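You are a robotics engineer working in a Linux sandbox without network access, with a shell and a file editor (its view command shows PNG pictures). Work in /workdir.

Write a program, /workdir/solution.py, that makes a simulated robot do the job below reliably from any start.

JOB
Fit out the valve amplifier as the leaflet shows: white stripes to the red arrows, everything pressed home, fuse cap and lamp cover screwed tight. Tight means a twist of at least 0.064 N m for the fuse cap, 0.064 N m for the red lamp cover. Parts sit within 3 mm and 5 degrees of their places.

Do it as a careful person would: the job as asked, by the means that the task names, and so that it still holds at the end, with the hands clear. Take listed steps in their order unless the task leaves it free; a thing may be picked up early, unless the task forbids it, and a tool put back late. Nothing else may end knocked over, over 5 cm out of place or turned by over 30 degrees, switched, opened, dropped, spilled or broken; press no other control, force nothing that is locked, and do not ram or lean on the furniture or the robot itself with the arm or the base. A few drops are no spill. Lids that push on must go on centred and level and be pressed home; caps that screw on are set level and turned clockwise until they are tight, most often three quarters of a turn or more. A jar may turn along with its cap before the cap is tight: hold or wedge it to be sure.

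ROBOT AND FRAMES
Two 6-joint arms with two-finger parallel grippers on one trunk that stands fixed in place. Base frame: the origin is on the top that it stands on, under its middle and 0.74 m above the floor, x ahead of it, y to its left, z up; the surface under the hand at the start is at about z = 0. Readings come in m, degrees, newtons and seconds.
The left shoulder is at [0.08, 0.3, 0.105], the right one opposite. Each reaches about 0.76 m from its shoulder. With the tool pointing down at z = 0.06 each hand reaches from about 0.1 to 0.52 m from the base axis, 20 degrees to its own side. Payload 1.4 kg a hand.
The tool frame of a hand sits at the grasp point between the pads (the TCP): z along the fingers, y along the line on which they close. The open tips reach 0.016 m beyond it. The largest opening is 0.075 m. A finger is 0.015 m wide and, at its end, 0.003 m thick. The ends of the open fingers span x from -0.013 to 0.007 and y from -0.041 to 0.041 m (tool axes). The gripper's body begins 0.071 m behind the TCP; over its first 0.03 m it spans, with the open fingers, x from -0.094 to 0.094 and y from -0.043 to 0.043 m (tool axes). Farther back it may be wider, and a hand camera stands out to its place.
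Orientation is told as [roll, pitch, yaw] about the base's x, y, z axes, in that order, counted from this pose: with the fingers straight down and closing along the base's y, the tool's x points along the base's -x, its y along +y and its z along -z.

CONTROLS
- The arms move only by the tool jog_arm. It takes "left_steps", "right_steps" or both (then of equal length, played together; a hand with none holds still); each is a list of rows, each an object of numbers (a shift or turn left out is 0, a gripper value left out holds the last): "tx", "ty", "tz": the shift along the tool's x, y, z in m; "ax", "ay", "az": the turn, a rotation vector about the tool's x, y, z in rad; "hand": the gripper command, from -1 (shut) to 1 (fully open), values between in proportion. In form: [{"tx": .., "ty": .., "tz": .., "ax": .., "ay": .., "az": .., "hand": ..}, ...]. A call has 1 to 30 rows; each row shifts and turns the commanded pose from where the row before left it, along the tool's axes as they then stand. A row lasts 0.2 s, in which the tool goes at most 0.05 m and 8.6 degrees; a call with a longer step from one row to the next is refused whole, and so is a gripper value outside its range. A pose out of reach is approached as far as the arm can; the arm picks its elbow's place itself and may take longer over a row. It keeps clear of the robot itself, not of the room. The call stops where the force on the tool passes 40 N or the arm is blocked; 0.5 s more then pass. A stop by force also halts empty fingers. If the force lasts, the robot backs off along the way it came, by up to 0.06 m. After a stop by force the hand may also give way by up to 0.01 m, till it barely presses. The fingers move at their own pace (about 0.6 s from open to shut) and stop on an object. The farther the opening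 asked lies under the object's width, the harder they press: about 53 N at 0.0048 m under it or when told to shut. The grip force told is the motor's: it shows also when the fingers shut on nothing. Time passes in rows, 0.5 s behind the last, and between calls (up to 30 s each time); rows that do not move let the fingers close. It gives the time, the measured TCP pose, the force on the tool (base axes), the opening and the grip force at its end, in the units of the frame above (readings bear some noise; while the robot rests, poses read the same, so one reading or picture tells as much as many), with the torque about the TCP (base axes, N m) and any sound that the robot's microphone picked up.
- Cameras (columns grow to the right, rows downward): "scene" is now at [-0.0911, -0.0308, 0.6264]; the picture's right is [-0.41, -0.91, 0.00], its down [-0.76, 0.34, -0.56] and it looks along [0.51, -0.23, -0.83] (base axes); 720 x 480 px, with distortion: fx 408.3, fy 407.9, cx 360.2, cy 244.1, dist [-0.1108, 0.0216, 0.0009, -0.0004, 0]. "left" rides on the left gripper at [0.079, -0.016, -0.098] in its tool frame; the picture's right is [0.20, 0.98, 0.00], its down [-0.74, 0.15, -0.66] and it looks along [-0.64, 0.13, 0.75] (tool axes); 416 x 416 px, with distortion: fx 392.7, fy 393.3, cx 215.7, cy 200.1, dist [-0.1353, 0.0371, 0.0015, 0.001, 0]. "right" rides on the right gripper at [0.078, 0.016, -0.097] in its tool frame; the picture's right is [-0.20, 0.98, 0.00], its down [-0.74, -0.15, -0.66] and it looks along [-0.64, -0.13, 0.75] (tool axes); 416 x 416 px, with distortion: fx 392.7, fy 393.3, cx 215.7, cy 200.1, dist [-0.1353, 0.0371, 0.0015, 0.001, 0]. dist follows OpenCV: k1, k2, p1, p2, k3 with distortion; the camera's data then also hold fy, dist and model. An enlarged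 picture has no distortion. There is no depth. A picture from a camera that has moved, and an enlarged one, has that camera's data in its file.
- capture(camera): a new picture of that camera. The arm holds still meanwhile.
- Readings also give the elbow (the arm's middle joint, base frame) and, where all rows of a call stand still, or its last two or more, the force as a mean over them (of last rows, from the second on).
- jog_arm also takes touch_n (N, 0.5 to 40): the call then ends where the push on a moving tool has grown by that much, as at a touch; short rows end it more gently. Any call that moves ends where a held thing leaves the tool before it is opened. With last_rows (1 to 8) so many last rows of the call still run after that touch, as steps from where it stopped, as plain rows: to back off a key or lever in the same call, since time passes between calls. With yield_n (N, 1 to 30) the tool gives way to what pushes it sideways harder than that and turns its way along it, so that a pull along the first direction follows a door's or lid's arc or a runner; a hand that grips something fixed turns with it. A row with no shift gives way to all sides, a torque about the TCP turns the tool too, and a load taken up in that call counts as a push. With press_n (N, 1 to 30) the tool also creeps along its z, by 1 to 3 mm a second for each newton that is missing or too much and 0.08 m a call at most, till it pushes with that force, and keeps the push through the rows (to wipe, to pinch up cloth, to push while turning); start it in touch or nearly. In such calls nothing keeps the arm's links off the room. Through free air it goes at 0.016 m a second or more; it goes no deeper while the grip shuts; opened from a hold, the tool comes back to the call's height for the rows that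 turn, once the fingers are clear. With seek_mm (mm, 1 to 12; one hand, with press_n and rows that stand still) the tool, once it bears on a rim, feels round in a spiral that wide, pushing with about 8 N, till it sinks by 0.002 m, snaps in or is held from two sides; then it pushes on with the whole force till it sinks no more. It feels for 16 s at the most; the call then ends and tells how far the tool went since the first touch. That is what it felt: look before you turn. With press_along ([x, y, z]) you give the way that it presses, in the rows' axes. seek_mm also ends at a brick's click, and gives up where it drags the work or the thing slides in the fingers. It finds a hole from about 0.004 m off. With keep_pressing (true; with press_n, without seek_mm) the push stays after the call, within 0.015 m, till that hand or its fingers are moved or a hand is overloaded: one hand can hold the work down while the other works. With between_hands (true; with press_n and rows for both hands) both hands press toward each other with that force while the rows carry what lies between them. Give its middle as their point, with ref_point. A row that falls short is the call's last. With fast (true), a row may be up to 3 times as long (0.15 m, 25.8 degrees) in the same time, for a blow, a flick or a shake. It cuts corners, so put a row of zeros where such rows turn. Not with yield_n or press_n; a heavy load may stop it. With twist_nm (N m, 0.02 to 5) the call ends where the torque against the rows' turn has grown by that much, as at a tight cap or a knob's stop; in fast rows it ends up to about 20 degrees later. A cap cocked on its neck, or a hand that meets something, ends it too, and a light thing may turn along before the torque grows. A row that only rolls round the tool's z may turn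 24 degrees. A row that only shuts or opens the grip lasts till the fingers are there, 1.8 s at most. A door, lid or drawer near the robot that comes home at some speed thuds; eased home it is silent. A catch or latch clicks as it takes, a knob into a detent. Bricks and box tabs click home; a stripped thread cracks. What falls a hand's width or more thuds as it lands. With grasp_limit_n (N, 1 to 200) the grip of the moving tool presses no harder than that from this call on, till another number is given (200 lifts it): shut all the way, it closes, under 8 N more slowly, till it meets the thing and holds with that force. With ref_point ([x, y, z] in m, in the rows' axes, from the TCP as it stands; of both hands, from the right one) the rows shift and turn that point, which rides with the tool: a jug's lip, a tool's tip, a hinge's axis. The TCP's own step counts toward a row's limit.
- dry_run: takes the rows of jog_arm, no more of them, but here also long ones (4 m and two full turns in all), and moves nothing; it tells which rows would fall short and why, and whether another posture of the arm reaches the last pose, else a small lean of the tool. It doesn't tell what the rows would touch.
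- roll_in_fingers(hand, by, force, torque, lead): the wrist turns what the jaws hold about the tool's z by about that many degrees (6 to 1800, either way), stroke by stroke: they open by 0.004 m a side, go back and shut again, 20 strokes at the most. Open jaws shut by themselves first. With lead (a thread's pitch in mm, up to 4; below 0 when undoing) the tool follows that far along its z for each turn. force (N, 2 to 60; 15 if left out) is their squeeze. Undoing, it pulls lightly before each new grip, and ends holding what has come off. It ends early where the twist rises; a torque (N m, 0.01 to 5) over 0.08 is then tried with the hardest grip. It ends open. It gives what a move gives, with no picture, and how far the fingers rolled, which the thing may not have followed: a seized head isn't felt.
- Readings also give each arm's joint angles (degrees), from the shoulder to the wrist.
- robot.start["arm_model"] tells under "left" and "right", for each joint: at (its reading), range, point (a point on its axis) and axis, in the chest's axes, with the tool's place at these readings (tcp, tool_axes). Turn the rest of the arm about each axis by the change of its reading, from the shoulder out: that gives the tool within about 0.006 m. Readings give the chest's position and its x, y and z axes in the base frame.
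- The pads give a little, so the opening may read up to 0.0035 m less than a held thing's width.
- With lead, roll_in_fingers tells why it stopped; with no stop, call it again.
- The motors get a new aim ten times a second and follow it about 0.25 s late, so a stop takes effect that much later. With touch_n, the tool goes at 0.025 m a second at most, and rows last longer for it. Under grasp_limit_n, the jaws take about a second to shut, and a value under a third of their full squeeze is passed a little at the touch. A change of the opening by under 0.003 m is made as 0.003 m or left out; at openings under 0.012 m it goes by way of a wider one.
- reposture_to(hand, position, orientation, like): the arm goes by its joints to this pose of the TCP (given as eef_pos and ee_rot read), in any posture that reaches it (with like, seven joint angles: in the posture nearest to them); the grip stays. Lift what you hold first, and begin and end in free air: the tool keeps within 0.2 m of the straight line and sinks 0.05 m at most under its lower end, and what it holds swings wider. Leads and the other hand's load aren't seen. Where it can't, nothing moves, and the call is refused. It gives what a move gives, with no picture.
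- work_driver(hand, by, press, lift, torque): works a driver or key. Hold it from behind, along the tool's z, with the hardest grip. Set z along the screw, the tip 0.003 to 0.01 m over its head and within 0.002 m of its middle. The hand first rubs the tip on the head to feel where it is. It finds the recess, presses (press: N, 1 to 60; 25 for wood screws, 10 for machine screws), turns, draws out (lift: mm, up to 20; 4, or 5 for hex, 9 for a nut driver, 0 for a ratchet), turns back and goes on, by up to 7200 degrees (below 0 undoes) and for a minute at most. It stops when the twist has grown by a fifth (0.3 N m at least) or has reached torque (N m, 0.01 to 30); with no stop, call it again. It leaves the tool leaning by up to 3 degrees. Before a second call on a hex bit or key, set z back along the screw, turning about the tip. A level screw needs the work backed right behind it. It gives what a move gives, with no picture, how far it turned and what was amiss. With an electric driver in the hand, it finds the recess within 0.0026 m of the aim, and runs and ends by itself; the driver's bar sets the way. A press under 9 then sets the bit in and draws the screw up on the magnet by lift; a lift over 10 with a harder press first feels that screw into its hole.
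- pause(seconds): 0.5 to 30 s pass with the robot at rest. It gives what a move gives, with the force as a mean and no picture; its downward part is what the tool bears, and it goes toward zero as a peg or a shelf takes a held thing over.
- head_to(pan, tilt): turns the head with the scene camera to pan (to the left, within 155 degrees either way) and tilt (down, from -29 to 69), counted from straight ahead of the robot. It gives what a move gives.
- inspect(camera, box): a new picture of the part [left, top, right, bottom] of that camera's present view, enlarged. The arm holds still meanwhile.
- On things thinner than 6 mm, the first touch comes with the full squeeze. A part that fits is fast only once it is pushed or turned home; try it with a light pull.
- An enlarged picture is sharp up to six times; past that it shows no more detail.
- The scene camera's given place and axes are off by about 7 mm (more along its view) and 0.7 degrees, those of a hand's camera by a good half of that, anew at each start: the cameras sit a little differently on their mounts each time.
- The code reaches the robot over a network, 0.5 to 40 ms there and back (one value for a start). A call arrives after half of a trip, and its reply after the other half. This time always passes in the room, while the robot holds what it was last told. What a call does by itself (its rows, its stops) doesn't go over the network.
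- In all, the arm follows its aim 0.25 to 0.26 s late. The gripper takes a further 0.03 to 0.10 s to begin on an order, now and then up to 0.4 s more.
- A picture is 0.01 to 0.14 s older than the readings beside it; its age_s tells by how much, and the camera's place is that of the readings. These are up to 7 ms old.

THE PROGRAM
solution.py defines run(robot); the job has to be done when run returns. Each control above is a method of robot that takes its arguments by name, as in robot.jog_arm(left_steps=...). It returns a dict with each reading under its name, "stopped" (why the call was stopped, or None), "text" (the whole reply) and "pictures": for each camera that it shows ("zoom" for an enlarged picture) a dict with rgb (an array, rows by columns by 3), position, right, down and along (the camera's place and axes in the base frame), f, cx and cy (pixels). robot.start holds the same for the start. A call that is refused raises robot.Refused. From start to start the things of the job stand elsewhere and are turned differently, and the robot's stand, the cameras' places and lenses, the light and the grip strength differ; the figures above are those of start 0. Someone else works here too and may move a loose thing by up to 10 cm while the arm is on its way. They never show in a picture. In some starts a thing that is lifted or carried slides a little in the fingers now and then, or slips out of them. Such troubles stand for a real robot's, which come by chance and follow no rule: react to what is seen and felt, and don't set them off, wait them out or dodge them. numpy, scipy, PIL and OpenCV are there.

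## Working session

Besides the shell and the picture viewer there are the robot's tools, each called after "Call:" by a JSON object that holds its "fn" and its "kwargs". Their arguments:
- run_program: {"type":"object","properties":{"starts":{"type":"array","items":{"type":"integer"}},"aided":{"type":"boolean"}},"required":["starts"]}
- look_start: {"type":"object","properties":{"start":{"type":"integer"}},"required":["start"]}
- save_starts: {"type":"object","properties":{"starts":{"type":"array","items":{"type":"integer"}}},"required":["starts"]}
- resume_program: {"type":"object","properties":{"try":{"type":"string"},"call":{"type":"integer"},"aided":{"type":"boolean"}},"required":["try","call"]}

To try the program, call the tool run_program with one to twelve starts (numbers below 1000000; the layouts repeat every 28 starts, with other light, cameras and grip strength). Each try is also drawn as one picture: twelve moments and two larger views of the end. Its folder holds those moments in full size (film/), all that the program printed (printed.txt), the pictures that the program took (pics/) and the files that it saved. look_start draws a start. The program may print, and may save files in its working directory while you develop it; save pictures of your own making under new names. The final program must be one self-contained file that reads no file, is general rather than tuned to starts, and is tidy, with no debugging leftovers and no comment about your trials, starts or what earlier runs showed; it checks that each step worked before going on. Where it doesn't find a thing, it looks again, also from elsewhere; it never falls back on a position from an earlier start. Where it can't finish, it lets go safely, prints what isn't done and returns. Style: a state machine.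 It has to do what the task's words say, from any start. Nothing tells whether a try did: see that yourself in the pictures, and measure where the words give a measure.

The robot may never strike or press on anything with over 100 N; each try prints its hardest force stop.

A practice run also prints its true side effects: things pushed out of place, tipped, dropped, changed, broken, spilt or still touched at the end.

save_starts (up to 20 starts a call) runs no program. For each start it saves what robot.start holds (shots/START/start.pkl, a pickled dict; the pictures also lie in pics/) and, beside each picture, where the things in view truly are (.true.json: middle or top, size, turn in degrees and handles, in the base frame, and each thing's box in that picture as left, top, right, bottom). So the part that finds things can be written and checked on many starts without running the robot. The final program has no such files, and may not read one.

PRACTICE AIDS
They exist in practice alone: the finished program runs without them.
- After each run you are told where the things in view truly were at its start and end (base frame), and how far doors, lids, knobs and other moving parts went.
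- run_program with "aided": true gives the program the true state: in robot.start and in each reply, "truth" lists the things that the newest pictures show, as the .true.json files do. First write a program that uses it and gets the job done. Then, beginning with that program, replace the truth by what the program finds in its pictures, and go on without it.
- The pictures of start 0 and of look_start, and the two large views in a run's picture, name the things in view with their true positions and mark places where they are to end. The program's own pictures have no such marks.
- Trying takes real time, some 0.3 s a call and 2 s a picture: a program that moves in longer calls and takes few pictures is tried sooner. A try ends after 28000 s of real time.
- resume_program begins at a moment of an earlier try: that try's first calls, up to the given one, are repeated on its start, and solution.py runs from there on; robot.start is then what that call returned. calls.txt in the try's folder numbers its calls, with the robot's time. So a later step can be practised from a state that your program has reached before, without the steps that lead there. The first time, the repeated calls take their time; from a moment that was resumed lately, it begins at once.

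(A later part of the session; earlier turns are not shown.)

```bash
cd /workdir; cat src/85_hands.py
```

```text
# ----------------------------------------------------------------------------
# Taking parts, putting them down and fitting them
# ----------------------------------------------------------------------------

SCREWING_SQUEEZE, TIGHT_TWIST, THREAD_ANGLE = 40.0, 0.17, 3.1 * 360 * DEG
LIGHT_PUSH, PUSHES_IN_HAND, PUSHES_ON_TOP = 2.0, (9, 18, 23), (18, 25, 30, 34)
TRIES_ASIDE = (0.0, 0.0, 0.6, -0.6, 0.0)


class Hands:
    """The work of the hand that holds a part."""

    def __init__(self, rig, bench, arms, eyes):
        self.rig, self.bench, self.arms, self.eyes = rig, bench, arms, eyes
        self.opening, self.width = FULL_OPENING, 0.0

    def settle_at(self, tool):
        """Glides to a pose; where the arm comes to rest too far off it, it draws back a little and comes again, better aimed."""
        rig, side, aside = self.rig, self.arms.side, 0 * UP
        lead, back = rig.lead_toward(side, tool), 0.008 * unit(rig.tool(side)[:3, 3] - tool[:3, 3])
        rig.glide(side, tool, 0.06, lead)
        for _ in range(3):
            miss = rig.tool(side)[:3, 3] - tool[:3, 3]
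            aside = np.clip(aside - miss / 2, -0.004, 0.004)
            joints = joints_for(side, shifted(tool, aside + np.outer((1, 1, 0.4, 0), back)))
            if np.linalg.norm(miss) < 0.002 or np.isnan(joints).any():
                return
            rig.jog(side, joints + np.outer((0, 0, 1, 1), lead))

    def ease_to(self, tool):
        self.rig.glide(self.arms.side, tool, 0.04, self.rig.lead_toward(self.arms.side, tool))

    def come_to(self, pick):
        """Brings the open hand from just short of a hold into it."""
        rig, side = self.rig, pick.side
        self.opening = pick.opening
        if abs(rig.aim[side] - pick.opening) > 0.002:
            rig.set_fingers(side, pick.opening)
        rig.glide(side, shifted(pick.tool, 0.7 * pick.way))
        self.settle_at(pick.tool)

    def take(self, part, pick):
        rig, arms, side = self.rig, self.arms, pick.side
        self.come_to(pick)
        rig.set_fingers(side, 0.0)
        grip, height = pinched(part.kind, inverse(rig.tool(side)) @ part.frame)
        self.width = rig.width(side)
        narrowest = 2 * part.kind.radius_at(height + np.array([-0.006, 0.006])).min() - 0.0037
        if not max(narrowest, 0.6 * part.kind.radius) < self.width < pick.opening - 0.003:
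            raise Mistaken(f"the fingers did not close on the {part.kind.name}")
        arms.held, arms.grip, part.handled, rig.heard = part, grip, True, ""

    def holds(self):
        return self.arms.held is not None and self.rig.width(self.arms.side) > 0.6 * self.width

    def make_sure_of_hold(self):
        if not self.holds():
            raise Trouble(f"the {self.arms.held.kind.name} has slipped out of the fingers")

    def foot(self):
        return apply(self.rig.tool(self.arms.side), self.arms.grip[:3, 3])

    def push(self, force):
        return self.rig.push(self.arms.side, self.arms.grip[:3, 3], force)

    def lift(self, straight):
        """Draws the part straight up by so much, or else takes the best way into the clear; it is let go if it is stuck."""
        rig, side, part, start = self.rig, self.arms.side, self.arms.held, self.foot()[2]
        tool = rig.tool(side)
        way = straight * UP if straight else way_off(rig.calibration, self.arms.router(side, self.width), tool, HOVER)[0]
        rig.glide(side, shifted(tool, way), 0.06)
        if self.foot()[2] < start + straight - 0.012 and self.push(-PUSHES_IN_HAND[-1]) < start + 0.006:
            self.arms.follow()
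            self.let_go()
            raise Stuck(f"the {part.kind.name} is stuck")
        self.arms.follow()
        self.make_sure_of_hold()
        part.seat = None

    def let_go(self):
        rig, arms, part = self.rig, self.arms, self.arms.held
        rig.ease(arms.side)
        rig.set_fingers(arms.side, self.opening)
        arms.held = None
        self.back_off(part)

    def back_off(self, part):
        rig, side = self.rig, self.arms.side
        tool = rig.tool(side)
        way, _ = way_from(rig.calibration, self.bench, part, side, self.opening, tool)
        rig.glide(side, shifted(tool, way))

    def put_back(self, pick):
        """Returns what the hand holds to where it was taken."""
        if np.linalg.norm(self.rig.tool(pick.side)[:3, 3] - pick.tool[:3, 3]) > 0.05:
            self.arms.travel(pick.side, joints_for(pick.side, shifted(pick.tool, pick.way)))
        self.ease_to(pick.tool)
        self.arms.follow()
        self.let_go()

    def lookouts(self, place, frame):
        """Tool poses from which to aim at a place: right over it, or first drawn back if the part would hide it."""
        arms, calibration = self.arms, self.rig.calibration
        over = shifted(frame, place.lift * UP) @ inverse(arms.grip)
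        if isinstance(place, (Hole, Seat)) and over[2, 0] > 0.45:
            tools = shifted(over, np.array([[0.0], [0.02]]) * UP - (0.026 + arms.held.kind.radius) * unit(over[:3, 0] * (1, 1, 0)))
            yield from tools[room_for(calibration, arms.router(arms.side, self.width), tools) > 0.005][:1]
        yield over

    def aim(self, place, frame, level=None):
        """Looks at the held part and its place; returns the pose in which it is to end there."""
        bench, part, foot = self.bench, self.arms.held, frame[:3, 3]
        self.make_sure_of_hold()
        if isinstance(place, Rest):
            sight = self.eyes.look_in_hand(level=level)
            if isinstance(place, Hole):
                self.eyes.find_rack(sight, 0.002 if level is None else 0.004)
                self.arms.follow()
                foot = bench.hole_near(foot)
        else:
            post = np.array([*foot[:2], DECK_Z])
            sight = self.eyes.look_in_hand(post + 0.01 * np.vstack([circle(4), 2.5 * UP]), level)
            if place.holder:
                foot = foot + self.eyes.find_holder(sight, place.holder, post) - post
        keyed = isinstance(place, Seat) and part.kind.stripe
        return along_axis(frame[:3, 2], foot, (frame if keyed else part.frame)[:3, 0])

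    def line_up(self, place, frame):
        """Moves the part until it shows right over its place; returns the pose in which it is to end."""
        rig, arms = self.rig, self.arms
        for _ in range(3):
            frame = self.aim(place, frame)
            column = shifted(frame @ inverse(arms.grip), np.linspace(place.lift, 0, 4)[:, None] * UP)
            step = step_between(rig.tool(arms.side), column[0])
            room = room_for(rig.calibration, empty_hand(arms.side, self.width, self.bench.obstacles([arms.held])), column)
            if room.min() < -0.0015 or np.linalg.norm(step[3:]) > 30 * DEG:
                raise Trouble(f"the {arms.held.kind.name} sits too differently in the fingers")
            if np.linalg.norm(step[:3]) < 0.005 and np.linalg.norm(step[3:]) < 5 * DEG:
                break
            rig.glide(arms.side, column[0], lead=rig.lead_toward(arms.side, column[0]))
        return frame

    def tool_at(self, frame, height):
        """The tool's pose with the part over its own, and its foot so high."""
        return shifted(frame, (height - frame[2, 3]) * UP) @ inverse(self.arms.grip)

    def lower_in(self, place, frame):
        """Lowers the part past each ledge from a hover just over it, stirring it where it is held up; returns whether it is down.

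        What goes over something is always stirred on the last ledge, as that is too low to be told by the height alone.
        """
        rig, arms = self.rig, self.arms
        for ledge, floor in zip(place.ledges, [*np.add(place.ledges[1:], 0.004), frame[2, 3]]):
            descent = Descent(rig, arms.side, arms.grip[:3, 3], self.tool_at(frame, ledge + 0.004))
            descent.hover_at(descent.target, place.play / 2)
            height, past = descent.feel_down(ledge, floor), max(ledge - 0.005, floor + 0.002)
            for anyway in (ledge == place.ledges[-1] < place.rim, False):
                if (anyway or height > past) and not rig.latches():
                    height = self.stir(frame, height, 0.001 + 3 * place.play)
            if height > past or rig.latches():
                return rig.latches() != 0
        return True

    def stir(self, frame, height, radius):
        """Draws the foot to and fro through its place in ever new directions, under a light push; returns how high it then is."""
        side, foot, middle = self.arms.side, self.arms.grip[:3, 3], self.tool_at(frame, height)
        ways = np.repeat(circle(16)[7 * np.arange(9) % 16], 3, axis=0) * np.resize([0.4, 1, 1], 27)[:, None]
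        self.rig.jog(side, [bent(side, joints_for(side, shifted(middle, radius * way)), foot, LIGHT_PUSH * (0.5 * way - 1.5 * UP))
                            for way in [*ways, 0 * UP]])
        return self.push(4 * LIGHT_PUSH)

    def slanted(self, place, frame, way, tilt, along, height):
        """The tool's pose with the part leaning by a share of the slant, and its foot so far along a way and so high."""
        turn = Rotation.from_rotvec(tilt * np.copysign(place.slant, place.slide) * np.cross(UP, way)).as_matrix()
        return pose(turn @ frame[:3, :3], np.append(frame[:2, 3], height) + along * way) @ inverse(self.arms.grip)

    def slides(self, place, frame):
        """The ways along which the arm has room to slide the part in; best are those in the arm's own plane."""
        arms, reach = self.arms, abs(place.slide)
        across = link_frames(arms.side, joints_for(arms.side, self.tool_at(frame, place.rim)))[0][:3, 1]
        router = empty_hand(arms.side, self.width, self.bench.obstacles([arms.held]))
        for line in (np.cross(UP, across), across) if reach else ():
            ways = [way for way in (line, -line) if room_for(self.rig.calibration, router, np.array(
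                [self.slanted(place, frame, way, 1, along, place.rim + up) for along, up in ((-reach, 0.015), (reach / 2, -0.003))])).min() > 0.002]
            if ways:
                return ways
        return []

    def slide_in(self, place, frame, way):
        """Draws the leaning part over the rim until its edge catches in the hole, and rights it; returns whether it is in."""
        rig, side, foot, reach = self.rig, self.arms.side, self.arms.grip[:3, 3], abs(place.slide)

        def posture(tilt, along, height, force=0 * UP):
            return bent(side, joints_for(side, self.slanted(place, frame, way, tilt, along * reach, height)), foot, force)

        top = place.rim + 0.003 + 1.5 * reach * np.sin(place.slant)
        rig.jog(side, [posture(0, 0, top + 0.003), posture(0.5, -0.5, top + 0.005)])
        descent = Descent(rig, side, foot, self.slanted(place, frame, way, 1, -reach, top))
        descent.hover_at(descent.target, reach / 3)
        rig.jog(side, descent.lead + [posture(1, -1, (top + place.rim) / 2), posture(1, -1, place.rim - 0.001),
                                      posture(1, -1, place.rim - 0.001, -LIGHT_PUSH / 2 * UP)])
        touch = min(self.foot()[2], place.rim + 0.002) - 0.001
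        drawing = [posture(1, 1.4 * share - 1, touch, LIGHT_PUSH * (share * way - UP)) for share in (0.25, 0.5, 0.75, 1)]
        righting = [posture(tilt, 0.4, touch - 0.002 * (1 - tilt), LIGHT_PUSH * (way - UP)) for tilt in (0.8, 0.6, 0.4, 0.2, 0, 0)]
        rig.jog(side, descent.lead * (1, 0, 0, 0, 1, 1) + (drawing + righting))
        height = self.push(2 * LIGHT_PUSH)
        if height > max(touch - 0.0028, place.rim - 0.005):
            return False
        rig.glide(side, shifted(rig.tool(side), min(frame[2, 3] - height - 0.001, -0.002) * UP), 0.025)
        return self.foot()[2] < max(touch - 0.0055, frame[2, 3] + 0.003)

    def touch_rim(self, place, frame):
        """Sets the part down on the rim beside the hole, to learn how high its foot is; returns whether it has met the rim."""
        rig, side = self.rig, self.arms.side
        beside_hole = shifted(frame, 2 * place.slide * unit(rig.tool(side)[:3, 1] * (1, 1, 0)))
        descent = Descent(rig, side, self.arms.grip[:3, 3], self.tool_at(beside_hole, place.rim + 0.008))
        descent.hover_at(descent.target, 0.001)
        return descent.feel_down(place.rim, place.rim - 0.011) > place.rim - 0.008

    def feed_in(self, place, frame):
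        """Gets the part into its place in light touches, with a new look after each miss; returns its pose there."""
        self.rig.heard = ""
        for attempt, aside in enumerate(TRIES_ASIDE):
            ways = self.slides(place, frame)
            if ways:
                way = ways[attempt % len(ways)]
                is_down = self.slide_in(place, shifted(frame, aside * place.slide * np.cross(UP, ways[0])), way)
            else:
                is_down = self.lower_in(place, frame)
            if is_down and (isinstance(place, Hole) or np.linalg.norm((self.foot() - frame[:3, 3])[:2]) < 0.007):
                return frame
            on_rim = self.foot()[2] > place.rim - 0.004
            if not on_rim and ways:
                self.lift(place.rim + 0.012 - self.foot()[2])
                on_rim = self.touch_rim(place, frame)
            if not on_rim:
                self.lift(place.rim + 0.012 - self.foot()[2])
            frame = self.aim(place, frame, place.rim if on_rim else None)
        raise Trouble(f"the {self.arms.held.kind.name} does not go in")

    def put_down(self, rest, frame):
        arms, part = self.arms, self.arms.held
        if isinstance(rest, Hole):
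            frame = self.feed_in(rest, self.line_up(rest, frame))
        else:
            try:
                frame = self.line_up(rest, frame)
            except Mistaken:
                part.handled = part.oriented = False
            self.ease_to(shifted(frame, -0.0015 * UP) @ inverse(arms.grip))
        self.make_sure_of_hold()
        arms.follow()
        part.move_to(frame[:3, 3], frame[:3, 2])
        part.examined = part.handled and frame[2, 2] > 0.99
        self.let_go()

    def press_home(self, seat):
        """Pushes the part till it snaps in, as hard as fingers and wrist allow; or lightly to its level, if it does not snap."""
        rig, arms = self.rig, self.arms
        if seat.snaps:
            for force in np.unique(np.minimum(PUSHES_IN_HAND, rig.most_push(arms.side, arms.grip[:3, 3]))):
                if not rig.latches():
                    self.push(force)
            if rig.latches() < 0:
                raise Trouble(f"the {seat.kind.name} has loosened what is under it")
        elif not any(self.foot()[2] < seat.level + 0.002 or self.push(force) < seat.level + 0.003 for force in (5, 10)):
            raise Trouble(f"the {seat.kind.name} does not go home")

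    def insert(self, seat, frame):
        part = self.arms.held
        frame = self.line_up(seat, frame)
        if part.kind.stripe and not part.stripe_seen:
            raise Trouble(f"the stripe of the {part.kind.name} does not show")
        frame = self.feed_in(seat, frame)
        part.seat = seat
        self.press_home(seat)
        part.frame = frame
        self.let_go()
        part.frame = shifted(frame, -seat.drop * UP)

    def press_on_top(self, part, pick):
        """Pushes a part that is in its seat with the fingertips, ever harder, till it snaps."""
        rig, side, tips = self.rig, pick.side, TIP_Z * UP
        rig.heard, self.opening, above = "", pick.opening, shifted(pick.tool, 0.006 * UP)
        rig.glide(side, shifted(above, 0.007 * UP))
        descent = Descent(rig, side, tips, above)
        descent.hover_at(above, 0.001)
        descent.sink(0.009)
        is_there = rig.push(side, tips, 9) > part.point(part.kind.length)[2] - 0.007
        for force in PUSHES_ON_TOP:
            if is_there and rig.latches() < 1:
                rig.push(side, tips, force)
        rig.ease(side)
        rig.glide(side, shifted(rig.tool(side), 0.008 * UP))
        self.back_off(part)
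        if not is_there:
            raise Mistaken(f"no {part.kind.name} is under the fingertips")

    def twist_after(self, side, postures):
        """Turns what the fingers hold; returns the torque that this takes, which is endless where they skid round it."""
        try:
            self.rig.jog(side, postures, fast=True)
        except Trouble:
            if "left the tool" in str(self.rig.reply["stopped"]):
                return np.inf
            raise
        return self.rig.twist(side)

    def screw_tight(self, part, pick, arc):
        """Turns a cap clockwise in strokes along an arc of tool poses, till its thread is used up and it is tight twice running.

        The twist that counts as tight is the one asked for and the friction of the wrist on top.
        """
        rig, side = self.rig, pick.side
        ahead, back = joints_for(side, shifted(arc, -0.003 * UP)), joints_for(side, arc)
        self.come_to(pick)
        turned, twists, stretches = 0.0, [], np.array_split(np.arange(len(arc))[::-2][::-1], 1 + len(arc) // 12)
        while turned < 2 * THREAD_ANGLE:
            rig.set_fingers(side, 0.0, SCREWING_SQUEEZE)
            if rig.width(side) < 0.0135:
                raise Mistaken(f"no {part.kind.name} is between the fingers")
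            twists.append(max([self.twist_after(side, ahead[rows]) for rows in stretches]))
            turned += (len(arc) - 1) * ARC_STEP
            rig.set_fingers(side, pick.opening)
            if turned > THREAD_ANGLE and min(twists[-2:]) > TIGHT_TWIST:
                return self.back_off(part)
            rig.jog(side, np.concatenate([back[::-3], back[[0, 0]]]), fast=True)
        raise Trouble(f"the {part.kind.name} does not get tight")
```

```bash
cd /workdir; cat src/80_eyes.py
```

```text
# ----------------------------------------------------------------------------
# Moving the arms about, and looking
# ----------------------------------------------------------------------------

class Arms:
    """Moves one arm at a time among all that is known, with the other one parked."""

    def __init__(self, rig, bench):
        self.rig, self.bench = rig, bench
        self.side, self.held, self.grip = "right", None, None
        self.unexplored = [box(bench.site, (-0.2, -0.6, -0.1), (0.5, 0.6, 0.11))]

    def router(self, side, opening):
        on_tool, other = hand_spheres(side, opening), other_side(side)
        if self.held and side == self.side:
            spheres = self.held.spheres()
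            on_tool = np.vstack([on_tool, np.column_stack([apply(self.grip, spheres[:, :3]), spheres[:, 3]])])
        return Router(side, self.bench.obstacles([self.held]) + self.unexplored + idle_arm(other, self.rig.joints(other)), on_tool)

    def move(self, side, goal, opening=None, tries=3):
        router = self.router(side, min(self.rig.width(side), opening or FULL_OPENING))
        rows = router.rows(router.route(self.rig.joints(side), goal))
        self.rig.calibration.local[side] = 0.0
        try:
            self.rig.jog(side, rows, opening, fast=True)
        except Astray:
            if tries == 1:
                raise
            self.move(side, goal, opening, tries - 1)

    def park(self, side):
        if sweep(self.rig.joints(side), PARK) > 1:
            self.move(side, PARK)

    def park_both(self):
        for side in (self.side, other_side(self.side)):
            self.park(side)

    def can_reach(self, goal):
        try:
            self.router(self.side, self.rig.width(self.side)).route(self.rig.joints(self.side), goal)
        except Trouble:
            return False
        return True

    def travel(self, side, goal, opening=None):
        self.park(other_side(side))
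        self.side = side
        self.move(side, goal, opening)

    def follow(self):
        """Brings the held part's pose up to date; returns the tool's."""
        tool = self.rig.tool(self.side)
        self.held.frame = tool @ self.grip
        return tool

    def views(self, side, point, distances):
        """Postures in which the hand's camera looks at a point from clear air, and its poses there."""
        swing, slope, roll, distance = (grid.ravel() for grid in np.meshgrid(
            heading(circle(18)), np.array([5, 20, 35, 48]) * DEG, heading(circle(18)), distances))
        turns = axis_turn(2, swing) @ axis_turn(1, slope) @ axis_turn(2, roll) @ TOOL_DOWN
        cameras = pose(turns, point + distance[:, None] * (0.12 * turns[..., 1] - turns[..., 2]))
        joints = joints_for(side, cameras @ inverse(self.rig.calibration.mount(side)))
        good = np.flatnonzero(joint_margin(joints) > 6 * DEG)
        router = self.router(side, self.rig.width(side)) if self.held else empty_hand(side, FULL_OPENING, self.bench.obstacles() + self.unexplored)
        good = good[router.gaps(joints[good]) > 0.025]
        return joints[good], cameras[good]


class Eyes:
    """Keeps the bench and the calibration up to date from pictures."""

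    def __init__(self, rig, bench, arms):
        self.rig, self.bench, self.arms = rig, bench, arms
        self.gains = {camera: np.ones(3) for camera in rig.lenses}
        self.unseen = np.zeros((0, 3))

    def screens(self, camera, without=(), fixtures=None):
        rig, solids = self.rig, list(self.bench.fixtures() if fixtures is None else fixtures)
        solids += [solid for part in self.bench.parts if part.sure and part not in without for solid in part.solids()]
        solids += [solid for side in SIDES for solid in arm_solids(side, rig.joints(side))[:1 if side == camera else None]]
        fingers = [corners for side in SIDES for corners in finger_corners(rig.tool(side), rig.width(side))]
        return Screens([solid.corners() for solid in solids] + fingers)

    def sight(self, picture, without=(), fixtures=None):
        screens = self.screens(picture.camera, without, fixtures)
        gains = white_balance(picture, self.bench.site, screens)
        if gains is not None:
            self.gains[picture.camera] = gains
        return Sight(picture, self.gains[picture.camera], screens)

    def register(self, picture, reach):
        """Takes in the marks of the chassis that a picture shows; returns how many."""
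        return self.rig.calibration.take_in(picture, self.screens(picture.camera), reach)

    # Calibrating

    def look_at_chassis(self):
        self.rig.turn_head(self.bench.chassis[:3, 3])
        return self.rig.look_closely("scene", apply(self.bench.chassis, [(x, y, DECK_Z) for x in (-0.09, 0.09) for y in (-0.17, 0.17)]))

    def check_chassis(self):
        """Sees whether the chassis has been pushed."""
        if self.rig.calibration.seek_chassis(self.look_at_chassis(), self.screens("scene")):
            self.bench.push_chassis(self.rig.calibration.chassis)

    def calibrate(self):
        rig, bench = self.rig, self.bench
        if not self.register(self.look_at_chassis(), 0.025):
            raise Trouble("the chassis does not show clearly")
        for side in SIDES:
            bench.move_chassis(rig.calibration.chassis)
            self.calibrate_arm(side)
        rig.calibration.fix_chassis()
        bench.move_chassis(rig.calibration.chassis)

    def calibrate_arm(self, side):
        """Looks at the chassis in postures that differ as much as they can."""
        rig, used, pictures, good = self.rig, [], [], 0
        for y in (0.1, -0.1, 0.05, -0.05, 0.0, 0.1, -0.1, 0.05, -0.05):
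            joints, cameras = self.arms.views(side, apply(self.bench.chassis, (0, y + 0.03 * SIDES[side], DECK_Z)), (0.22, 0.28, 0.36))
            if len(joints) and good < 5:
                novelty = np.min([np.minimum(abs(joints - before)[:, 3:], 50 * DEG).sum(1) for before in used], 0) if used else 0
                best = np.argmin(8 * cameras[:, 2, 3] + 4 * cameras[:, 2, 2] + sweep(joints, rig.joints(side)) / 10 - novelty / (30 * DEG))
                used.append(joints[best])
                self.arms.travel(side, joints[best], FULL_OPENING)
                pictures.append(rig.look(side))
                good += self.register(pictures[-1], 0.025) > 0
        self.arms.park(side)
        rig.calibration.take_in_fingertips(pictures + [rig.look(side)], rig.width(side))
        if good < 2:
            raise Trouble(f"the {side} hand's camera does not find the chassis")

    # Finding parts

    def survey(self):
        """Goes over the whole mat with the head's camera."""
        rig, bench, wide, tiles = self.rig, self.bench, [], []
        for y in (-0.39, -0.165, 0.51, 0.285, 0.06):
            wide.append(rig.turn_head(apply(bench.site, (0, y, 0))))
            for x in (-0.23, 0, 0.24):
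                tile = rig.look_closely("scene", apply(bench.site, [(x + u, y + v, 0.02) for u in (-0.12, 0.12) for v in (-0.113, 0.113)]), 0.05)
                if tile:
                    self.register(tile, 0.012)
                    tiles.append(tile)
        rig.calibration.head_moved()
        for picture in wide + tiles:
            rig.calibration.locate(picture)
        sights = [self.sight(picture, fixtures=bench.fixtures()[:-4]) for picture in wide + tiles]
        bench.rack = fit_outline(sights, bench.rack, board_outline(RACK_HALF, RACK_TOP), "wood")
        bench.tray = fit_outline(sights, bench.tray, board_outline(TRAY_HALF, TRAY_TOP), "wood")
        bench.leaflet = fit_outline(sights, bench.leaflet, leaflet_outline, "pale")
        sights, screens = sights[len(wide):], self.screens("scene")
        for sight in sights:
            sight.screens = screens
        self.find_rack(max(sights, key=lambda sight: len(rack_holes(sight, bench.rack)[0])), 0.02)
        self.arms.unexplored, self.unseen = [], bench.ground_cells()
        self.take_stock(sights)

    def take_stock(self, sights):
        """Adds the missing parts that show to the bench, in the place of doubtful ones, and strikes off the ground that was seen."""
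        bench = self.bench
        bench.parts = [part for part in bench.parts if part.sure or not any(sight.sees(part.middle) for sight in sights)]
        fuse = find_fuse(sights, bench) if bench.missing(FUSE) else None
        bench.parts += [fuse] if fuse else []
        kinds = KINDS
        while kinds:
            found = [part for part in find_parts(sights, bench, [kind for kind in kinds if bench.missing(kind) > 0])
                     if not any(overlap(part, other) or overlap(other, part) for other in bench.parts)]
            bench.parts += found
            kinds = [kind for kind in KINDS if any(part.kind is kind and part.sure for part in found)]
        ranked = sorted(bench.parts, key=lambda part: -part.quality - part.fitted)
        bench.parts = [part for kind in KINDS for part in [part for part in ranked if part.kind is kind][:kind.count]]
        for sight in sights:
            pixels = sight.picture.project(self.unseen)
            bare = (sight.share(pixels, COLOURS.index("ground")) > 0.6) | (sight.picture.camera != "scene")
            self.unseen = self.unseen[~(bare & sight.picture.holds(pixels, 25) & sight.sees(self.unseen))]

    def review(self, picture, chosen=None):
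        """Measures the loose parts that a hand's picture shows whole, gives up those that are gone, and takes in new ones."""
        sight = self.sight(picture)
        for part in self.bench.loose():
            sight.screens = self.screens(picture.camera, [part])
            whole = sight.sees(part.corners() + 0.002 * UP).mean() > 0.8 and picture.scale_at(part.middle) < 0.0009
            if part is chosen or whole and not part.examined and not part.in_rack:
                met = refit(sight, self.bench, part)
                part.quality = max(met, part.quality)
                if met < DOUBTFUL * part.kind.least:
                    self.give_up(part)
        if chosen in self.bench.parts:
            self.bench.parts = [part for part in self.bench.parts if part is chosen or part.handled or not overlap(chosen, part)]
        sight.screens = self.screens(picture.camera)
        self.take_stock([sight])

    def give_up(self, part):
        """Strikes a part off the bench and marks the ground round it to be searched."""
        self.bench.parts.remove(part)
        self.bench.has_lost |= part.handled and beside(self.bench.deck, DECK_HALF, part.middle) < 0.03
        cells = self.bench.ground_cells()
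        far = np.linalg.norm((self.unseen - part.middle)[:, :2], axis=1) >= 0.13
        self.unseen = np.vstack([self.unseen[far], cells[np.linalg.norm((cells - part.middle)[:, :2], axis=1) < 0.13]])

    def search(self):
        """Looks with a hand's camera at the likeliest ground not yet seen; returns whether there was any."""
        rig, bench = self.rig, self.bench
        sure = [solid for part in bench.parts if part.sure for solid in part.solids()]
        while len(self.unseen):
            weights = bench.chance_of_parts(self.unseen) * (gaps(sure, self.unseen[:, None], 0.006, floor=False) > 0)
            for part in bench.parts:
                weights += (not part.sure) * 5 * (np.linalg.norm(self.unseen - part.middle, axis=1) < 0.025)
            apart = np.linalg.norm(self.unseen[:, None] - self.unseen, axis=-1)
            centre = np.argmax((apart < 0.07) @ weights)
            if weights[apart[centre] < 0.07].sum() < 2:
                break
            target, near, choices = self.unseen[centre], apart[centre] < 0.16, []
            screens = Screens([solid.corners() for solid in bench.fixtures() + sure])
            for side in SIDES:
                joints, cameras = self.arms.views(side, target, (0.24, 0.32))
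                effort = sweep(joints, rig.joints(side)) / 60 + 0.1 * (side != self.arms.side)
                for index in np.argsort(effort + cameras[:, 2, 2])[:120:2]:
                    pixels = rig.lenses[side].project(self.unseen[near], cameras[index])
                    shows = rig.lenses[side].holds(pixels, 30) & (pixels[:, 1] < 280) & ~screens.hide(cameras[index, :3, 3], self.unseen[near])
                    choices.append((weights[near] @ shows * np.exp(-effort[index]), side, joints[index]))
            gain, side, joints = max(choices, key=lambda choice: choice[0], default=(0, None, None))
            if gain > 1:
                self.arms.travel(side, joints, FULL_OPENING)
                picture = rig.look(side)
                self.register(picture, 0.008)
                self.review(picture)
                self.unseen = self.unseen[np.linalg.norm(self.unseen - target, axis=1) > 0.02]
                return True
            self.unseen = self.unseen[apart[centre] > 0.04]
        return False

    # Looking at the rack

    def find_rack(self, sight, doubt):
        """Measures the rack, which may be off by so much; returns whether enough of its holes show."""
        holes, pixels = rack_holes(sight, self.bench.rack)
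        rack = self.rig.calibration.take_in_rack(sight.picture, self.bench.rack, holes, pixels, doubt) if len(holes) > 1 else None
        if rack is not None:
            self.bench.move_rack(rack)
        return rack is not None

    def look_at_rack(self, posture):
        """Measures the rack from above, past the held part, with the arm near to the posture in which it is to work there."""
        rig, arms, side = self.rig, self.arms, self.arms.side
        holes = apply(self.bench.rack, np.insert(RACK_HOLES, 2, RACK_TOP + 0.002, axis=1))
        joints, cameras = arms.views(side, holes.mean(0), (0.24, 0.3))
        mount = rig.calibration.mount(side)
        points = apply(mount @ inverse(cameras), (holes[:, None] + 0.014 * circle(4)).reshape(-1, 3))
        hand = Screens(finger_corners(pose(), rig.width(side)) + [Part(arms.held.kind, arms.grip).corners()])
        lens, screens = rig.lenses[side], Screens([solid.corners() for solid in self.bench.obstacles([arms.held])])
        shows = lens.holds(lens.project(points, mount), 4) & ~hand.hide(mount[:3, 3], points)
        shows = shows.reshape(len(joints), -1, 4).all(-1)
        costs = abs(joints - posture) @ (3, 1, 1, 1, 2, 1) / (30 * DEG)
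        near = np.argsort(costs - shows.sum(1))[:30]
        counts = [np.sum(shows[index] & ~screens.hide(cameras[index, :3, 3], holes)) for index in near]
        for index in near[np.argsort(costs[near] - 5 * np.sqrt(counts))][:9:4]:
            if arms.can_reach(joints[index]):
                arms.travel(side, joints[index])
                arms.follow()
                if self.find_rack(self.sight(self.look_with_hand()), 0.008):
                    return

    # Looking at one part

    def look_with_hand(self):
        picture = self.rig.look(self.arms.side)
        self.register(picture, 0.008)
        return picture

    def look_at(self, part):
        """A sight of a part through the hand's camera, enlarged if the part is small."""
        sight = self.sight(self.look_with_hand(), [part])
        picture = self.rig.look_closely(self.arms.side, part.corners(), 0.018) if part.kind.length < 0.05 else None
        return self.sight(picture, [part]) if picture else sight

    def view(self, part):
        """Brings a hand's camera to a clear view of a part's side, and of its end if that tells which way round it is."""
        rig, choices = self.rig, []
        screens, slant = Screens([solid.corners() for solid in self.bench.obstacles([part])]), 0.6 if part.kind is SHIELD else 0.0
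        for side, distances in itertools.product(SIDES, ((0.2, 0.26), (0.33, 0.4))):
            joints, cameras = self.arms.views(side, part.middle, distances)
            facing = unit(cameras[:, :3, 3] - part.middle) @ part.frame[:3, 2]
            costs = sweep(joints, rig.joints(side)) / 15 + (side != self.arms.side) + 4 * np.maximum(abs(abs(facing) - slant), 0.3 - slant / 3)
            for index in np.argsort(costs)[:40]:
                upper_arm = Screens([idle_arm(side, joints[index])[0].corners()])
                hidden = np.any([some.hide(cameras[index, :3, 3], part.corners() + 0.002 * UP) for some in (screens, upper_arm)], 0).mean()
                choices.append((costs[index] + 10 * hidden + 15 * distances[0], side, joints[index]))
        if choices:
            _, side, joints = sorted(choices, key=lambda choice: choice[0])[min(7 * part.setbacks, len(choices) - 1)]
            self.arms.travel(side, joints, FULL_OPENING)

    def examine(self, part):
        self.view(part)
        self.review(self.look_with_hand(), part)
        if part not in self.bench.parts:
            raise Trouble(f"no {part.kind.name} shows where it was expected")
        part.examined = True

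    def check(self, part):
        """Measures a part once more from just short of the hold on it."""
        bench, sight = self.bench, self.look_at(part)
        if part.in_rack:
            self.find_rack(sight, 0.005)
        met = refit(sight, bench, part, 0.002)
        if met < DOUBTFUL * part.kind.least and not part.seat and sight.sees(part.corners() + 0.002 * UP).mean() > 0.45:
            part.examined = False
            raise Trouble(f"the {part.kind.name} does not show from above the hold")
        foot, axis = bench.rested(part)
        if met > part.kind.least and not part.seat:
            part.frame = self.rig.calibration.take_in_level(sight.picture, part.middle, foot[2] + axis[2] * part.kind.length / 2) @ part.frame

    def look_in_hand(self, target=None, level=None):
        """Measures how the part sits between the fingers, with its foot on the level if that is known.

        Returns the sight, which also takes in the target.
        """
        arms, rig, part = self.arms, self.rig, self.arms.held
        arms.follow()
        picture = self.look_with_hand()
        tool = arms.follow()
        if part.kind.length < 0.05:
            picture = rig.look_closely(arms.side, np.vstack([part.corners()] + ([] if target is None else [target])), 0.008) or picture
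        sight = self.sight(picture, [part])
        if fit_held(sight, part, tool) < 0.5 * part.kind.least:
            raise Mistaken(f"what the fingers hold does not look like the {part.kind.name}")
        if level is not None:
            ray = part.frame[:3, 3] - sight.eye
            part.frame = shifted(part.frame, ray * np.clip((level - part.frame[2, 3]) / ray[2], -0.015, 0.015))
        if part.kind.stripe:
            find_stripe(sight, part)
        arms.grip = inverse(tool) @ part.frame
        sight.screens = self.screens(arms.side, fixtures=[])
        return sight

    def find_holder(self, sight, kind, place):
        """Where the foot of a holder on the deck shows."""
        frame, met = fit_edges(sight, kind, pose(place=place), place, 0.0018 * np.eye(6)[:2])
        return frame[:3, 3] if met > DOUBTFUL * kind.least else place

    def find_seated(self, part):
        """A part in its seat as the hand's camera shows it from close by, or None where no such part shows."""
        sight = self.look_at(part)
        moves, starts = np.diag([0.001, 0.001, 0.0015, 1.5 * DEG, 1.5 * DEG, 0]), np.vstack([2 * circle(4), -1.5 * UP, 2.5 * UP])
        frame, met = fit_near(sight, part.kind, part.frame, part.frame[:3, 3], moves, starts @ np.eye(3, 6))
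        seen = Part(part.kind, frame)
        if part.kind.stripe:
            find_stripe(sight, seen)
        return seen if met > 0.85 * part.kind.least else None
```

```bash
cd /workdir; cat src/65_edges.py
```

```text
# ----------------------------------------------------------------------------
# Measuring a part exactly by its edges
# ----------------------------------------------------------------------------

@dataclass
class Contour:
    """What shows as edges: rims, the sides of opaque and of clear stretches, and bends where they form the outline.

    All are (height, radius) in mm; a bend is given as its number in the first opaque stretch.
    """

    opaque: list
    rims: list
    clear: tuple = ()
    bends: tuple = ()

    def edges(self, eye, spacing):
        """Points on the edges that show from a place in the part's frame, and the ways in which the edges run."""
        eye, points, runs = eye / MM, [], []
        for line in (*self.opaque, *self.clear):
            for (z0, r0), (z1, r1) in zip(line, line[1:]):
                slope = (r1 - r0) / (z1 - z0)
                cosine = (r0 + slope * (eye[2] - z0)) / np.hypot(*eye[:2])
                count = round((z1 - z0) * np.hypot(*unit(eye - z0 * UP)[:2]) / spacing / (1 + (line in self.clear)))
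                for angle in heading(eye) + np.array([1, -1]) * np.arccos(cosine) if abs(cosine) < 1 else ():
                    out, rise = np.array([np.cos(angle), np.sin(angle), 0]), (np.arange(count)[:, None] + 0.5) / max(count, 1) * (z1 - z0)
                    points.append((r0 + slope * rise) * out + (z0 + rise) * UP)
                    runs.append(np.tile(unit(slope * out + UP), (count, 1)))
        for (z, radius), bend in [(rim, 0) for rim in self.rims] + [(self.opaque[0][bend], bend) for bend in self.bends]:
            ring = circle(int(5 * radius / spacing))
            if bend:
                below, above = (ring @ eye - radius - (r - radius) / (h - z) * (eye[2] - z) for h, r in self.opaque[0][bend - 1:bend + 2:2])
                ring = ring[below * above < 0]
            points.append(radius * ring + z * UP)
            runs.append(np.cross(UP, ring))
        points, runs = np.concatenate(points), np.concatenate(runs)
        rays, shows = eye - points, np.ones(len(points), bool)
        nearest = -np.sum(points[:, :2] * rays[:, :2], 1) / np.sum(rays[:, :2] ** 2, 1)
        for heights, radii in map(np.transpose, self.opaque):
            levels = np.clip(heights, heights[0] + 0.01, heights[-1] - 0.01)
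            shares = np.column_stack([nearest, (levels - points[:, 2:]) / (rays[:, 2:] + 1e-9)])
            x, y, z = np.moveaxis(points[:, None] + shares[..., None] * rays[:, None], -1, 0)
            shows &= ~np.any((shares > 0) & (np.hypot(x, y) < np.interp(z, heights, radii, 0, 0) - 0.1), 1)
        return points[shows] * MM, runs[shows]


def valve_contour(base_top, micas, getter, glass):
    base, discs = [(14, 12.7), (15, 14.3), (base_top, 14.3)], [[(z - 0.3, 10.7), (z + 0.3, 10.7)] for z in micas]
    return Contour([base, *discs, getter], base + [getter[0]] + [(z, 10.7) for z in micas], [[(base_top, 12.8)] + glass])


CONTOURS = {
    TALL: valve_contour(32.4, (43.4, 80.5), [(92.8, 14), (97.4, 10.8), (99.4, 4)],
                        [(37, 16), (89.9, 15.9), (94.8, 14.3), (98.5, 9), (100, 3)]),
    RECTIFIER: valve_contour(36.5, (48, 92), [(104.2, 12), (108.7, 10.7), (111, 3)],
                             [(43.4, 14), (76.8, 19.3), (88, 16.5), (94.6, 13.1), (104, 12.8), (109, 10.8)]),
    SHORT: valve_contour(32.4, (44, 57.2), [(72, 10.3), (73.8, 7.5), (75.2, 3)], [(36.6, 13.7), (67.2, 13.8), (71.3, 12), (74.2, 7.7), (76, 3)]),
    CAPACITOR: Contour([[(14, 12.7), (15, 14.3), (28, 14.3)], [(28, 15.7), (29, 16.9), (80.3, 16.9), (82, 14.6)]],
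                       [(14, 12.7), (15, 14.3), (28, 15.7), (29, 16.9), (82, 14.6), (82, 13.5)]),
    SHIELD: Contour([[(0, 17.6), (7.3, 17.6), (9, 17.15), (67.9, 17.15), (70, 15.2)]],
                    [(0, 17.6), (0, 16.4), (67.9, 17.15), (70, 15.2), (70, 7.5)]),
    KNOB: Contour([[(0, 11.65), (3, 11.65)], [(3, 10.2), (16.2, 9.1), (17, 8.15)]], [(0, 11.65), (3, 11.65), (17, 8.15)]),
    COVER: Contour([[(0, 10.05), (11.8, 10.05), (12.6, 9.15), (20, 8.65), (24, 5.8), (25.6, 0.5)]], [(0, 10), (0, 7)], bends=(1, 3, 4)),
    CAP: Contour([[(0, 10.05), (16, 10.05), (18, 8.6)]], [(0, 10.05), (18, 8.6)]),
    BULB: Contour([[(0, 4.45), (14, 4.45)], [(14, 4.55), (22.5, 4.75), (26, 3.3)]], [(0, 4.45), (14, 4.55), (26, 3.3)]),
    FUSE: Contour([[(0, 3.15), (6, 3.15)], [(6, 2.95), (26, 2.95)], [(26, 3.15), (32, 3.15)]], [(0, 3.15), (6, 3.15), (26, 3.15), (32, 3.15)]),
    FUSE_IN_STAND: Contour([[(0, 9), (11.7, 9)], [(12, 2.95), (26, 2.95)], [(26, 3.15), (32, 3.15)]], [(0, 9), (11.7, 9), (26, 3.15), (32, 3.15)]),
    FUSE_POST: Contour([[(0, 9.5), (19.1, 9.5)], [(20, 6.55), (25.2, 6.55)]], [(19.1, 9.5), (20, 6.55), (25.2, 6.55), (25.2, 3.3)]),
    SOCKET: Contour([[(0, 16.05), (3.5, 16.05)]], [(3.5, 16.05)]),
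    SHAFT: Contour([[(2, 3), (13, 3)]], [(2, 3), (13, 3)]),
    LAMP_POST: Contour([[(0, 9.5), (7, 9.5)], [(7, 6.6), (13, 6.6)]], [(6.8, 9.5), (13, 6.6), (13.5, 5.3)]),
}


def edges_across(sight, pixels, normals, reach):
    """For each pixel, how far off along its normal the strongest edges lie, and how clear they are."""
    steps, along = np.arange(-int(reach) - 3, int(reach) + 4), normals[:, ::-1] * (1, -1)
    lines = np.mean([sample(sight.rgb, pixels[:, None] + steps[:, None] * normals[:, None] + side * along[:, None]) for side in (-1.2, 0, 1.2)], 0)
    slope = np.linalg.norm(lines[:, 2:] - lines[:, :-2], axis=-1)
    before, here, after = slope[:, :-2], slope[:, 1:-1], slope[:, 2:]
    clear = np.where((here > before) & (here >= after), np.tanh((here / np.sqrt(lines[:, 2:-2].mean(-1) + 10)) ** 2 / 3), 0)
    places = steps[2:-2] + 0.5 * (before - after) / np.minimum(before - 2 * here + after, -1e-6)
    best = np.argsort(-clear * np.exp(-0.5 * (steps[2:-2] / reach) ** 2), axis=1)[:, :6]
    return np.take_along_axis(places, best, 1), np.take_along_axis(clear, best, 1)


def fit_edges(sight, kind, frame, pivot, moves):
    """Fits a part to the edges in a picture; returns its frame and the share of its edges that are met.

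    The moves are shifts and turns about the pivot by which it may well be off.
    """
    picture, total, scale = sight.picture, np.zeros(len(moves)), sight.picture.scale_at(pivot)
    fine, chance = max(0.00015 / scale, 0.6), np.random.default_rng(0)

    def moved(offsets):
        return pose(place=pivot) @ from_step(offsets @ moves) @ pose(place=-pivot) @ frame

    for doubt in (1.0, 0.15):
        now = moved(total)
        local, runs = CONTOURS[kind].edges(apply(inverse(now), sight.eye), max(kind.radius / MM / 14, 0.4))
        points = apply(now, local)
        shows = sight.sees(points)
        if shows.sum() < 20:
            return frame, 0.0
        points, runs = points[shows], runs[shows] @ now[:3, :3].T
        pixels = picture.project(points)
        normals = unit(picture.project(points + 1e-4 * runs) - pixels)[:, ::-1] * (1, -1)
        shifts = moves[:, None, :3] + np.cross(moves[:, None, 3:], points - pivot)
        effects = np.sum((picture.project(points + 0.01 * shifts) - pixels) * normals, -1) / 0.01
        spread = doubt * np.percentile(np.linalg.norm(effects, axis=0), 80)
        places, clear = edges_across(sight, pixels, normals, 2.5 * spread + 3 * fine)
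        offsets = doubt * chance.normal(size=(int(50 * doubt), len(moves))) * np.linspace(0, 1.5, int(50 * doubt))[:, None]
        for width in np.geomspace(max(0.4 * spread, 1.5 * fine), fine, 10):
            votes = clear * np.exp(-0.5 * ((places - (offsets @ effects)[..., None]) / width) ** 2)
            weights = votes / (votes.sum(-1, keepdims=True) + 0.2) * 25 / len(points) / width ** 2
            normal = np.einsum("mn,in,jn->mij", weights.sum(-1), effects, effects) + np.eye(len(moves))
            offsets = np.linalg.solve(normal, ((weights * places).sum(-1) @ effects.T - total)[..., None])[..., 0]
        met = votes.max(-1).mean(1)
        best = np.argmax(met - 0.005 * np.sum((offsets + total) ** 2, 1))
        total = total + offsets[best]
    return moved(total), float(met[best]) * min(shows.mean() / 0.3, 1)


def fit_near(sight, kind, frame, pivot, moves, starts, judge=lambda *fit: fit):
    """The best fit from the frame itself and from some starts, which are given as multiples of the moves."""
    fits = []
    for offsets in [np.zeros(len(moves)), *starts]:
        step = offsets @ moves
        start = pose(place=pivot) @ from_step(step) @ pose(place=-pivot) @ frame
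        fitted, met = judge(*fit_edges(sight, kind, start, pivot + step[:3], moves))
        fits.append((met - 0.03 * offsets.any(), fitted, met))
    return max(fits, key=lambda fit: fit[0])[1:]


def end_on(sight, part, reach):
    """The moves that show if a camera looks along a long part from close by, which are mostly those across its view; else None."""
    ray = unit(part.middle - sight.eye)
    if part.kind.length > 0.05 and abs(ray @ part.frame[:3, 2]) > END_ON and sight.picture.scale_at(part.middle) < 0.0005:
        return np.array([reach, reach, 0.4 * reach, 1 * DEG, 1 * DEG, 0])[:, None] * np.kron(np.eye(2), along_axis(ray, ray)[:3, :3].T)
    return None


def base_share(sight, kind, frame):
    """How much a valve's base has its own colour, as far as it is in view."""
    if not kind.stripe:
        return 1.0
    points = apply(frame, np.linspace(*kind.stripe, 4)[:, None, None] * MM * UP + 0.0143 * circle(24))
    shows = sight.sees(points) & (circle(24) @ frame[:3, :3].T @ unit(sight.eye - points.mean((0, 1))) > 0.4)
    shares = sight.share(sight.picture.project(points), COLOURS.index(kind.look[3][2]))
    return (shares[shows].sum() + 3) / (shows.sum() + 3)


def refit(sight, bench, part, reach=0.003):
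    """Fits a resting part anew, in each way of resting that is still in question; returns how surely it shows."""
    kind, fits = FUSE_IN_STAND if part.in_stand else part.kind, []
    across = end_on(sight, part, reach) if part.examined else None
    starts = [bench.rested(part, way) for way in ((1,) if part.oriented or part.stands or across is not None else (1, -1))]
    if kind in STANDERS and not part.handled and not part.stands:
        starts.append(bench.stood(kind, part.middle))
    for foot, axis in starts:
        start, stands = along_axis(axis, foot), abs(axis[2]) > 0.8
        moves = np.diag([reach, reach, 0.0015, 1 * DEG, 1 * DEG, 0 if stands else reach / kind.length]) if across is None else across
        frame, met = fit_near(sight, kind, start, part.middle, moves, 1.8 * circle(4) @ np.eye(3, 6))
        if (part.examined or stands > part.stands) and met < part.kind.least:
            wider = fit_near(sight, kind, start, part.middle, moves, 3.6 * circle(10) @ np.eye(3, 6))[0]
            wider, better = fit_edges(sight, kind, wider, part.middle, moves)
            frame, met = (wider, better) if better > met + 0.03 else (frame, met)
        met *= 1 if part.examined else min(base_share(sight, kind, frame) / 0.3, 1)
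        fits.append((met + 0.05 * stands, met, frame))
    fits.sort(key=lambda fit: -fit[0])
    _, met, frame = fits[0]
    if met > DOUBTFUL * part.kind.least:
        part.move_to(frame[:3, 3], frame[:3, 2])
        part.oriented |= met > part.kind.least and (len(fits) > 1 and met - fits[1][1] > 0.12 or part.stands)
        study(sight, part)
    return met


def pinched(kind, grip):
    """How a part sits in the tool's frame once the pads have centred it and squared it up, and the height at which they hold it."""
    foot, axis = grip[:3, 3], grip[:3, 2].copy()
    crosswise = abs(axis[1]) < 0.6
    height = np.clip((np.array([0, 0, TIP_Z - 0.005]) - foot) @ axis, 0, kind.length) if crosswise else kind.length / 2
    pinch = (foot + height * axis) * (1, 0, 1)
    axis = unit(axis * (1, not crosswise, 1))
    return along_axis(axis, pinch - height * axis, grip[:3, 0]), height


def fit_held(sight, part, tool):
    """Fits a part between the fingers: as it was, as it has slid down, or anywhere near; returns the share of its edges that are met."""
    kind, squared = part.kind, pinched(part.kind, inverse(tool) @ part.frame)
    pinch, least, skew = apply(tool @ squared[0], squared[1] * UP), DOUBTFUL * kind.least, 4 * DEG if kind.length > 0.05 else 10 * DEG
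    pads, across = tool[:3, 1], abs(unit(part.middle - sight.eye) @ part.frame[:3, 2]) > END_ON
    down = unit(pads * pads[2] - UP)
    ways = np.kron(np.eye(2), [np.cross(pads, down), pads, down])
    still = np.array([0.0008, 0.0004, 0.0008, 0.7 * DEG, 1 * DEG, 0.7 * DEG])[:, None] * ways
    slid = np.array([0.0012, 0.0005, 0.003, 1.5 * DEG, 2 * DEG, 1.5 * DEG])[:, None] * ways
    loose = np.array([0.003, 0.0005, 0.003, 1.5 * DEG, 5 * DEG, 1.5 * DEG])[:, None] * ways
    if across:
        still[3::2] = slid[3::2] = loose[3::2] = 0
        still[:3, :3] -= 0.7 * np.outer(still[:3, :3] @ part.frame[:3, 2], part.frame[:3, 2])

    def likely(frame, met):
        grip = inverse(tool) @ frame
        square, height = pinched(kind, grip)
        off = np.linalg.norm(apply(grip, height * UP) - apply(square, height * UP)) > 0.003 or grip[:3, 2] @ square[:3, 2] < np.cos(skew)
        return (part.frame, min(met, 0.6 * kind.least)) if off else (frame, met)

    frame, met = likely(*fit_edges(sight, kind, part.frame, pinch, still))
    lower, near = np.outer((1.5, 3), np.eye(6)[2]), 1.8 * np.vstack([np.eye(6)[::2], -np.eye(6)[::2]])
    far = np.array([(x, 0, z, 0, turn, 0) for x, z, turn in itertools.product((-3, 0, 3), (-3, 0, 3), (-4, 0, 4))])
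    for moves, starts, gain in ((slid, lower, 0.05), (loose, near, 0.12), (loose, far, 0.05)):
        if starts is not far or met < least:
            other, better = fit_near(sight, kind, tool @ squared[0], pinch, moves, starts, likely)
            if better > max(met + gain + 0.1 * across, least):
                frame, met = other, better
    if met > least:
        part.move_to(frame[:3, 3], frame[:3, 2])
    return met
```

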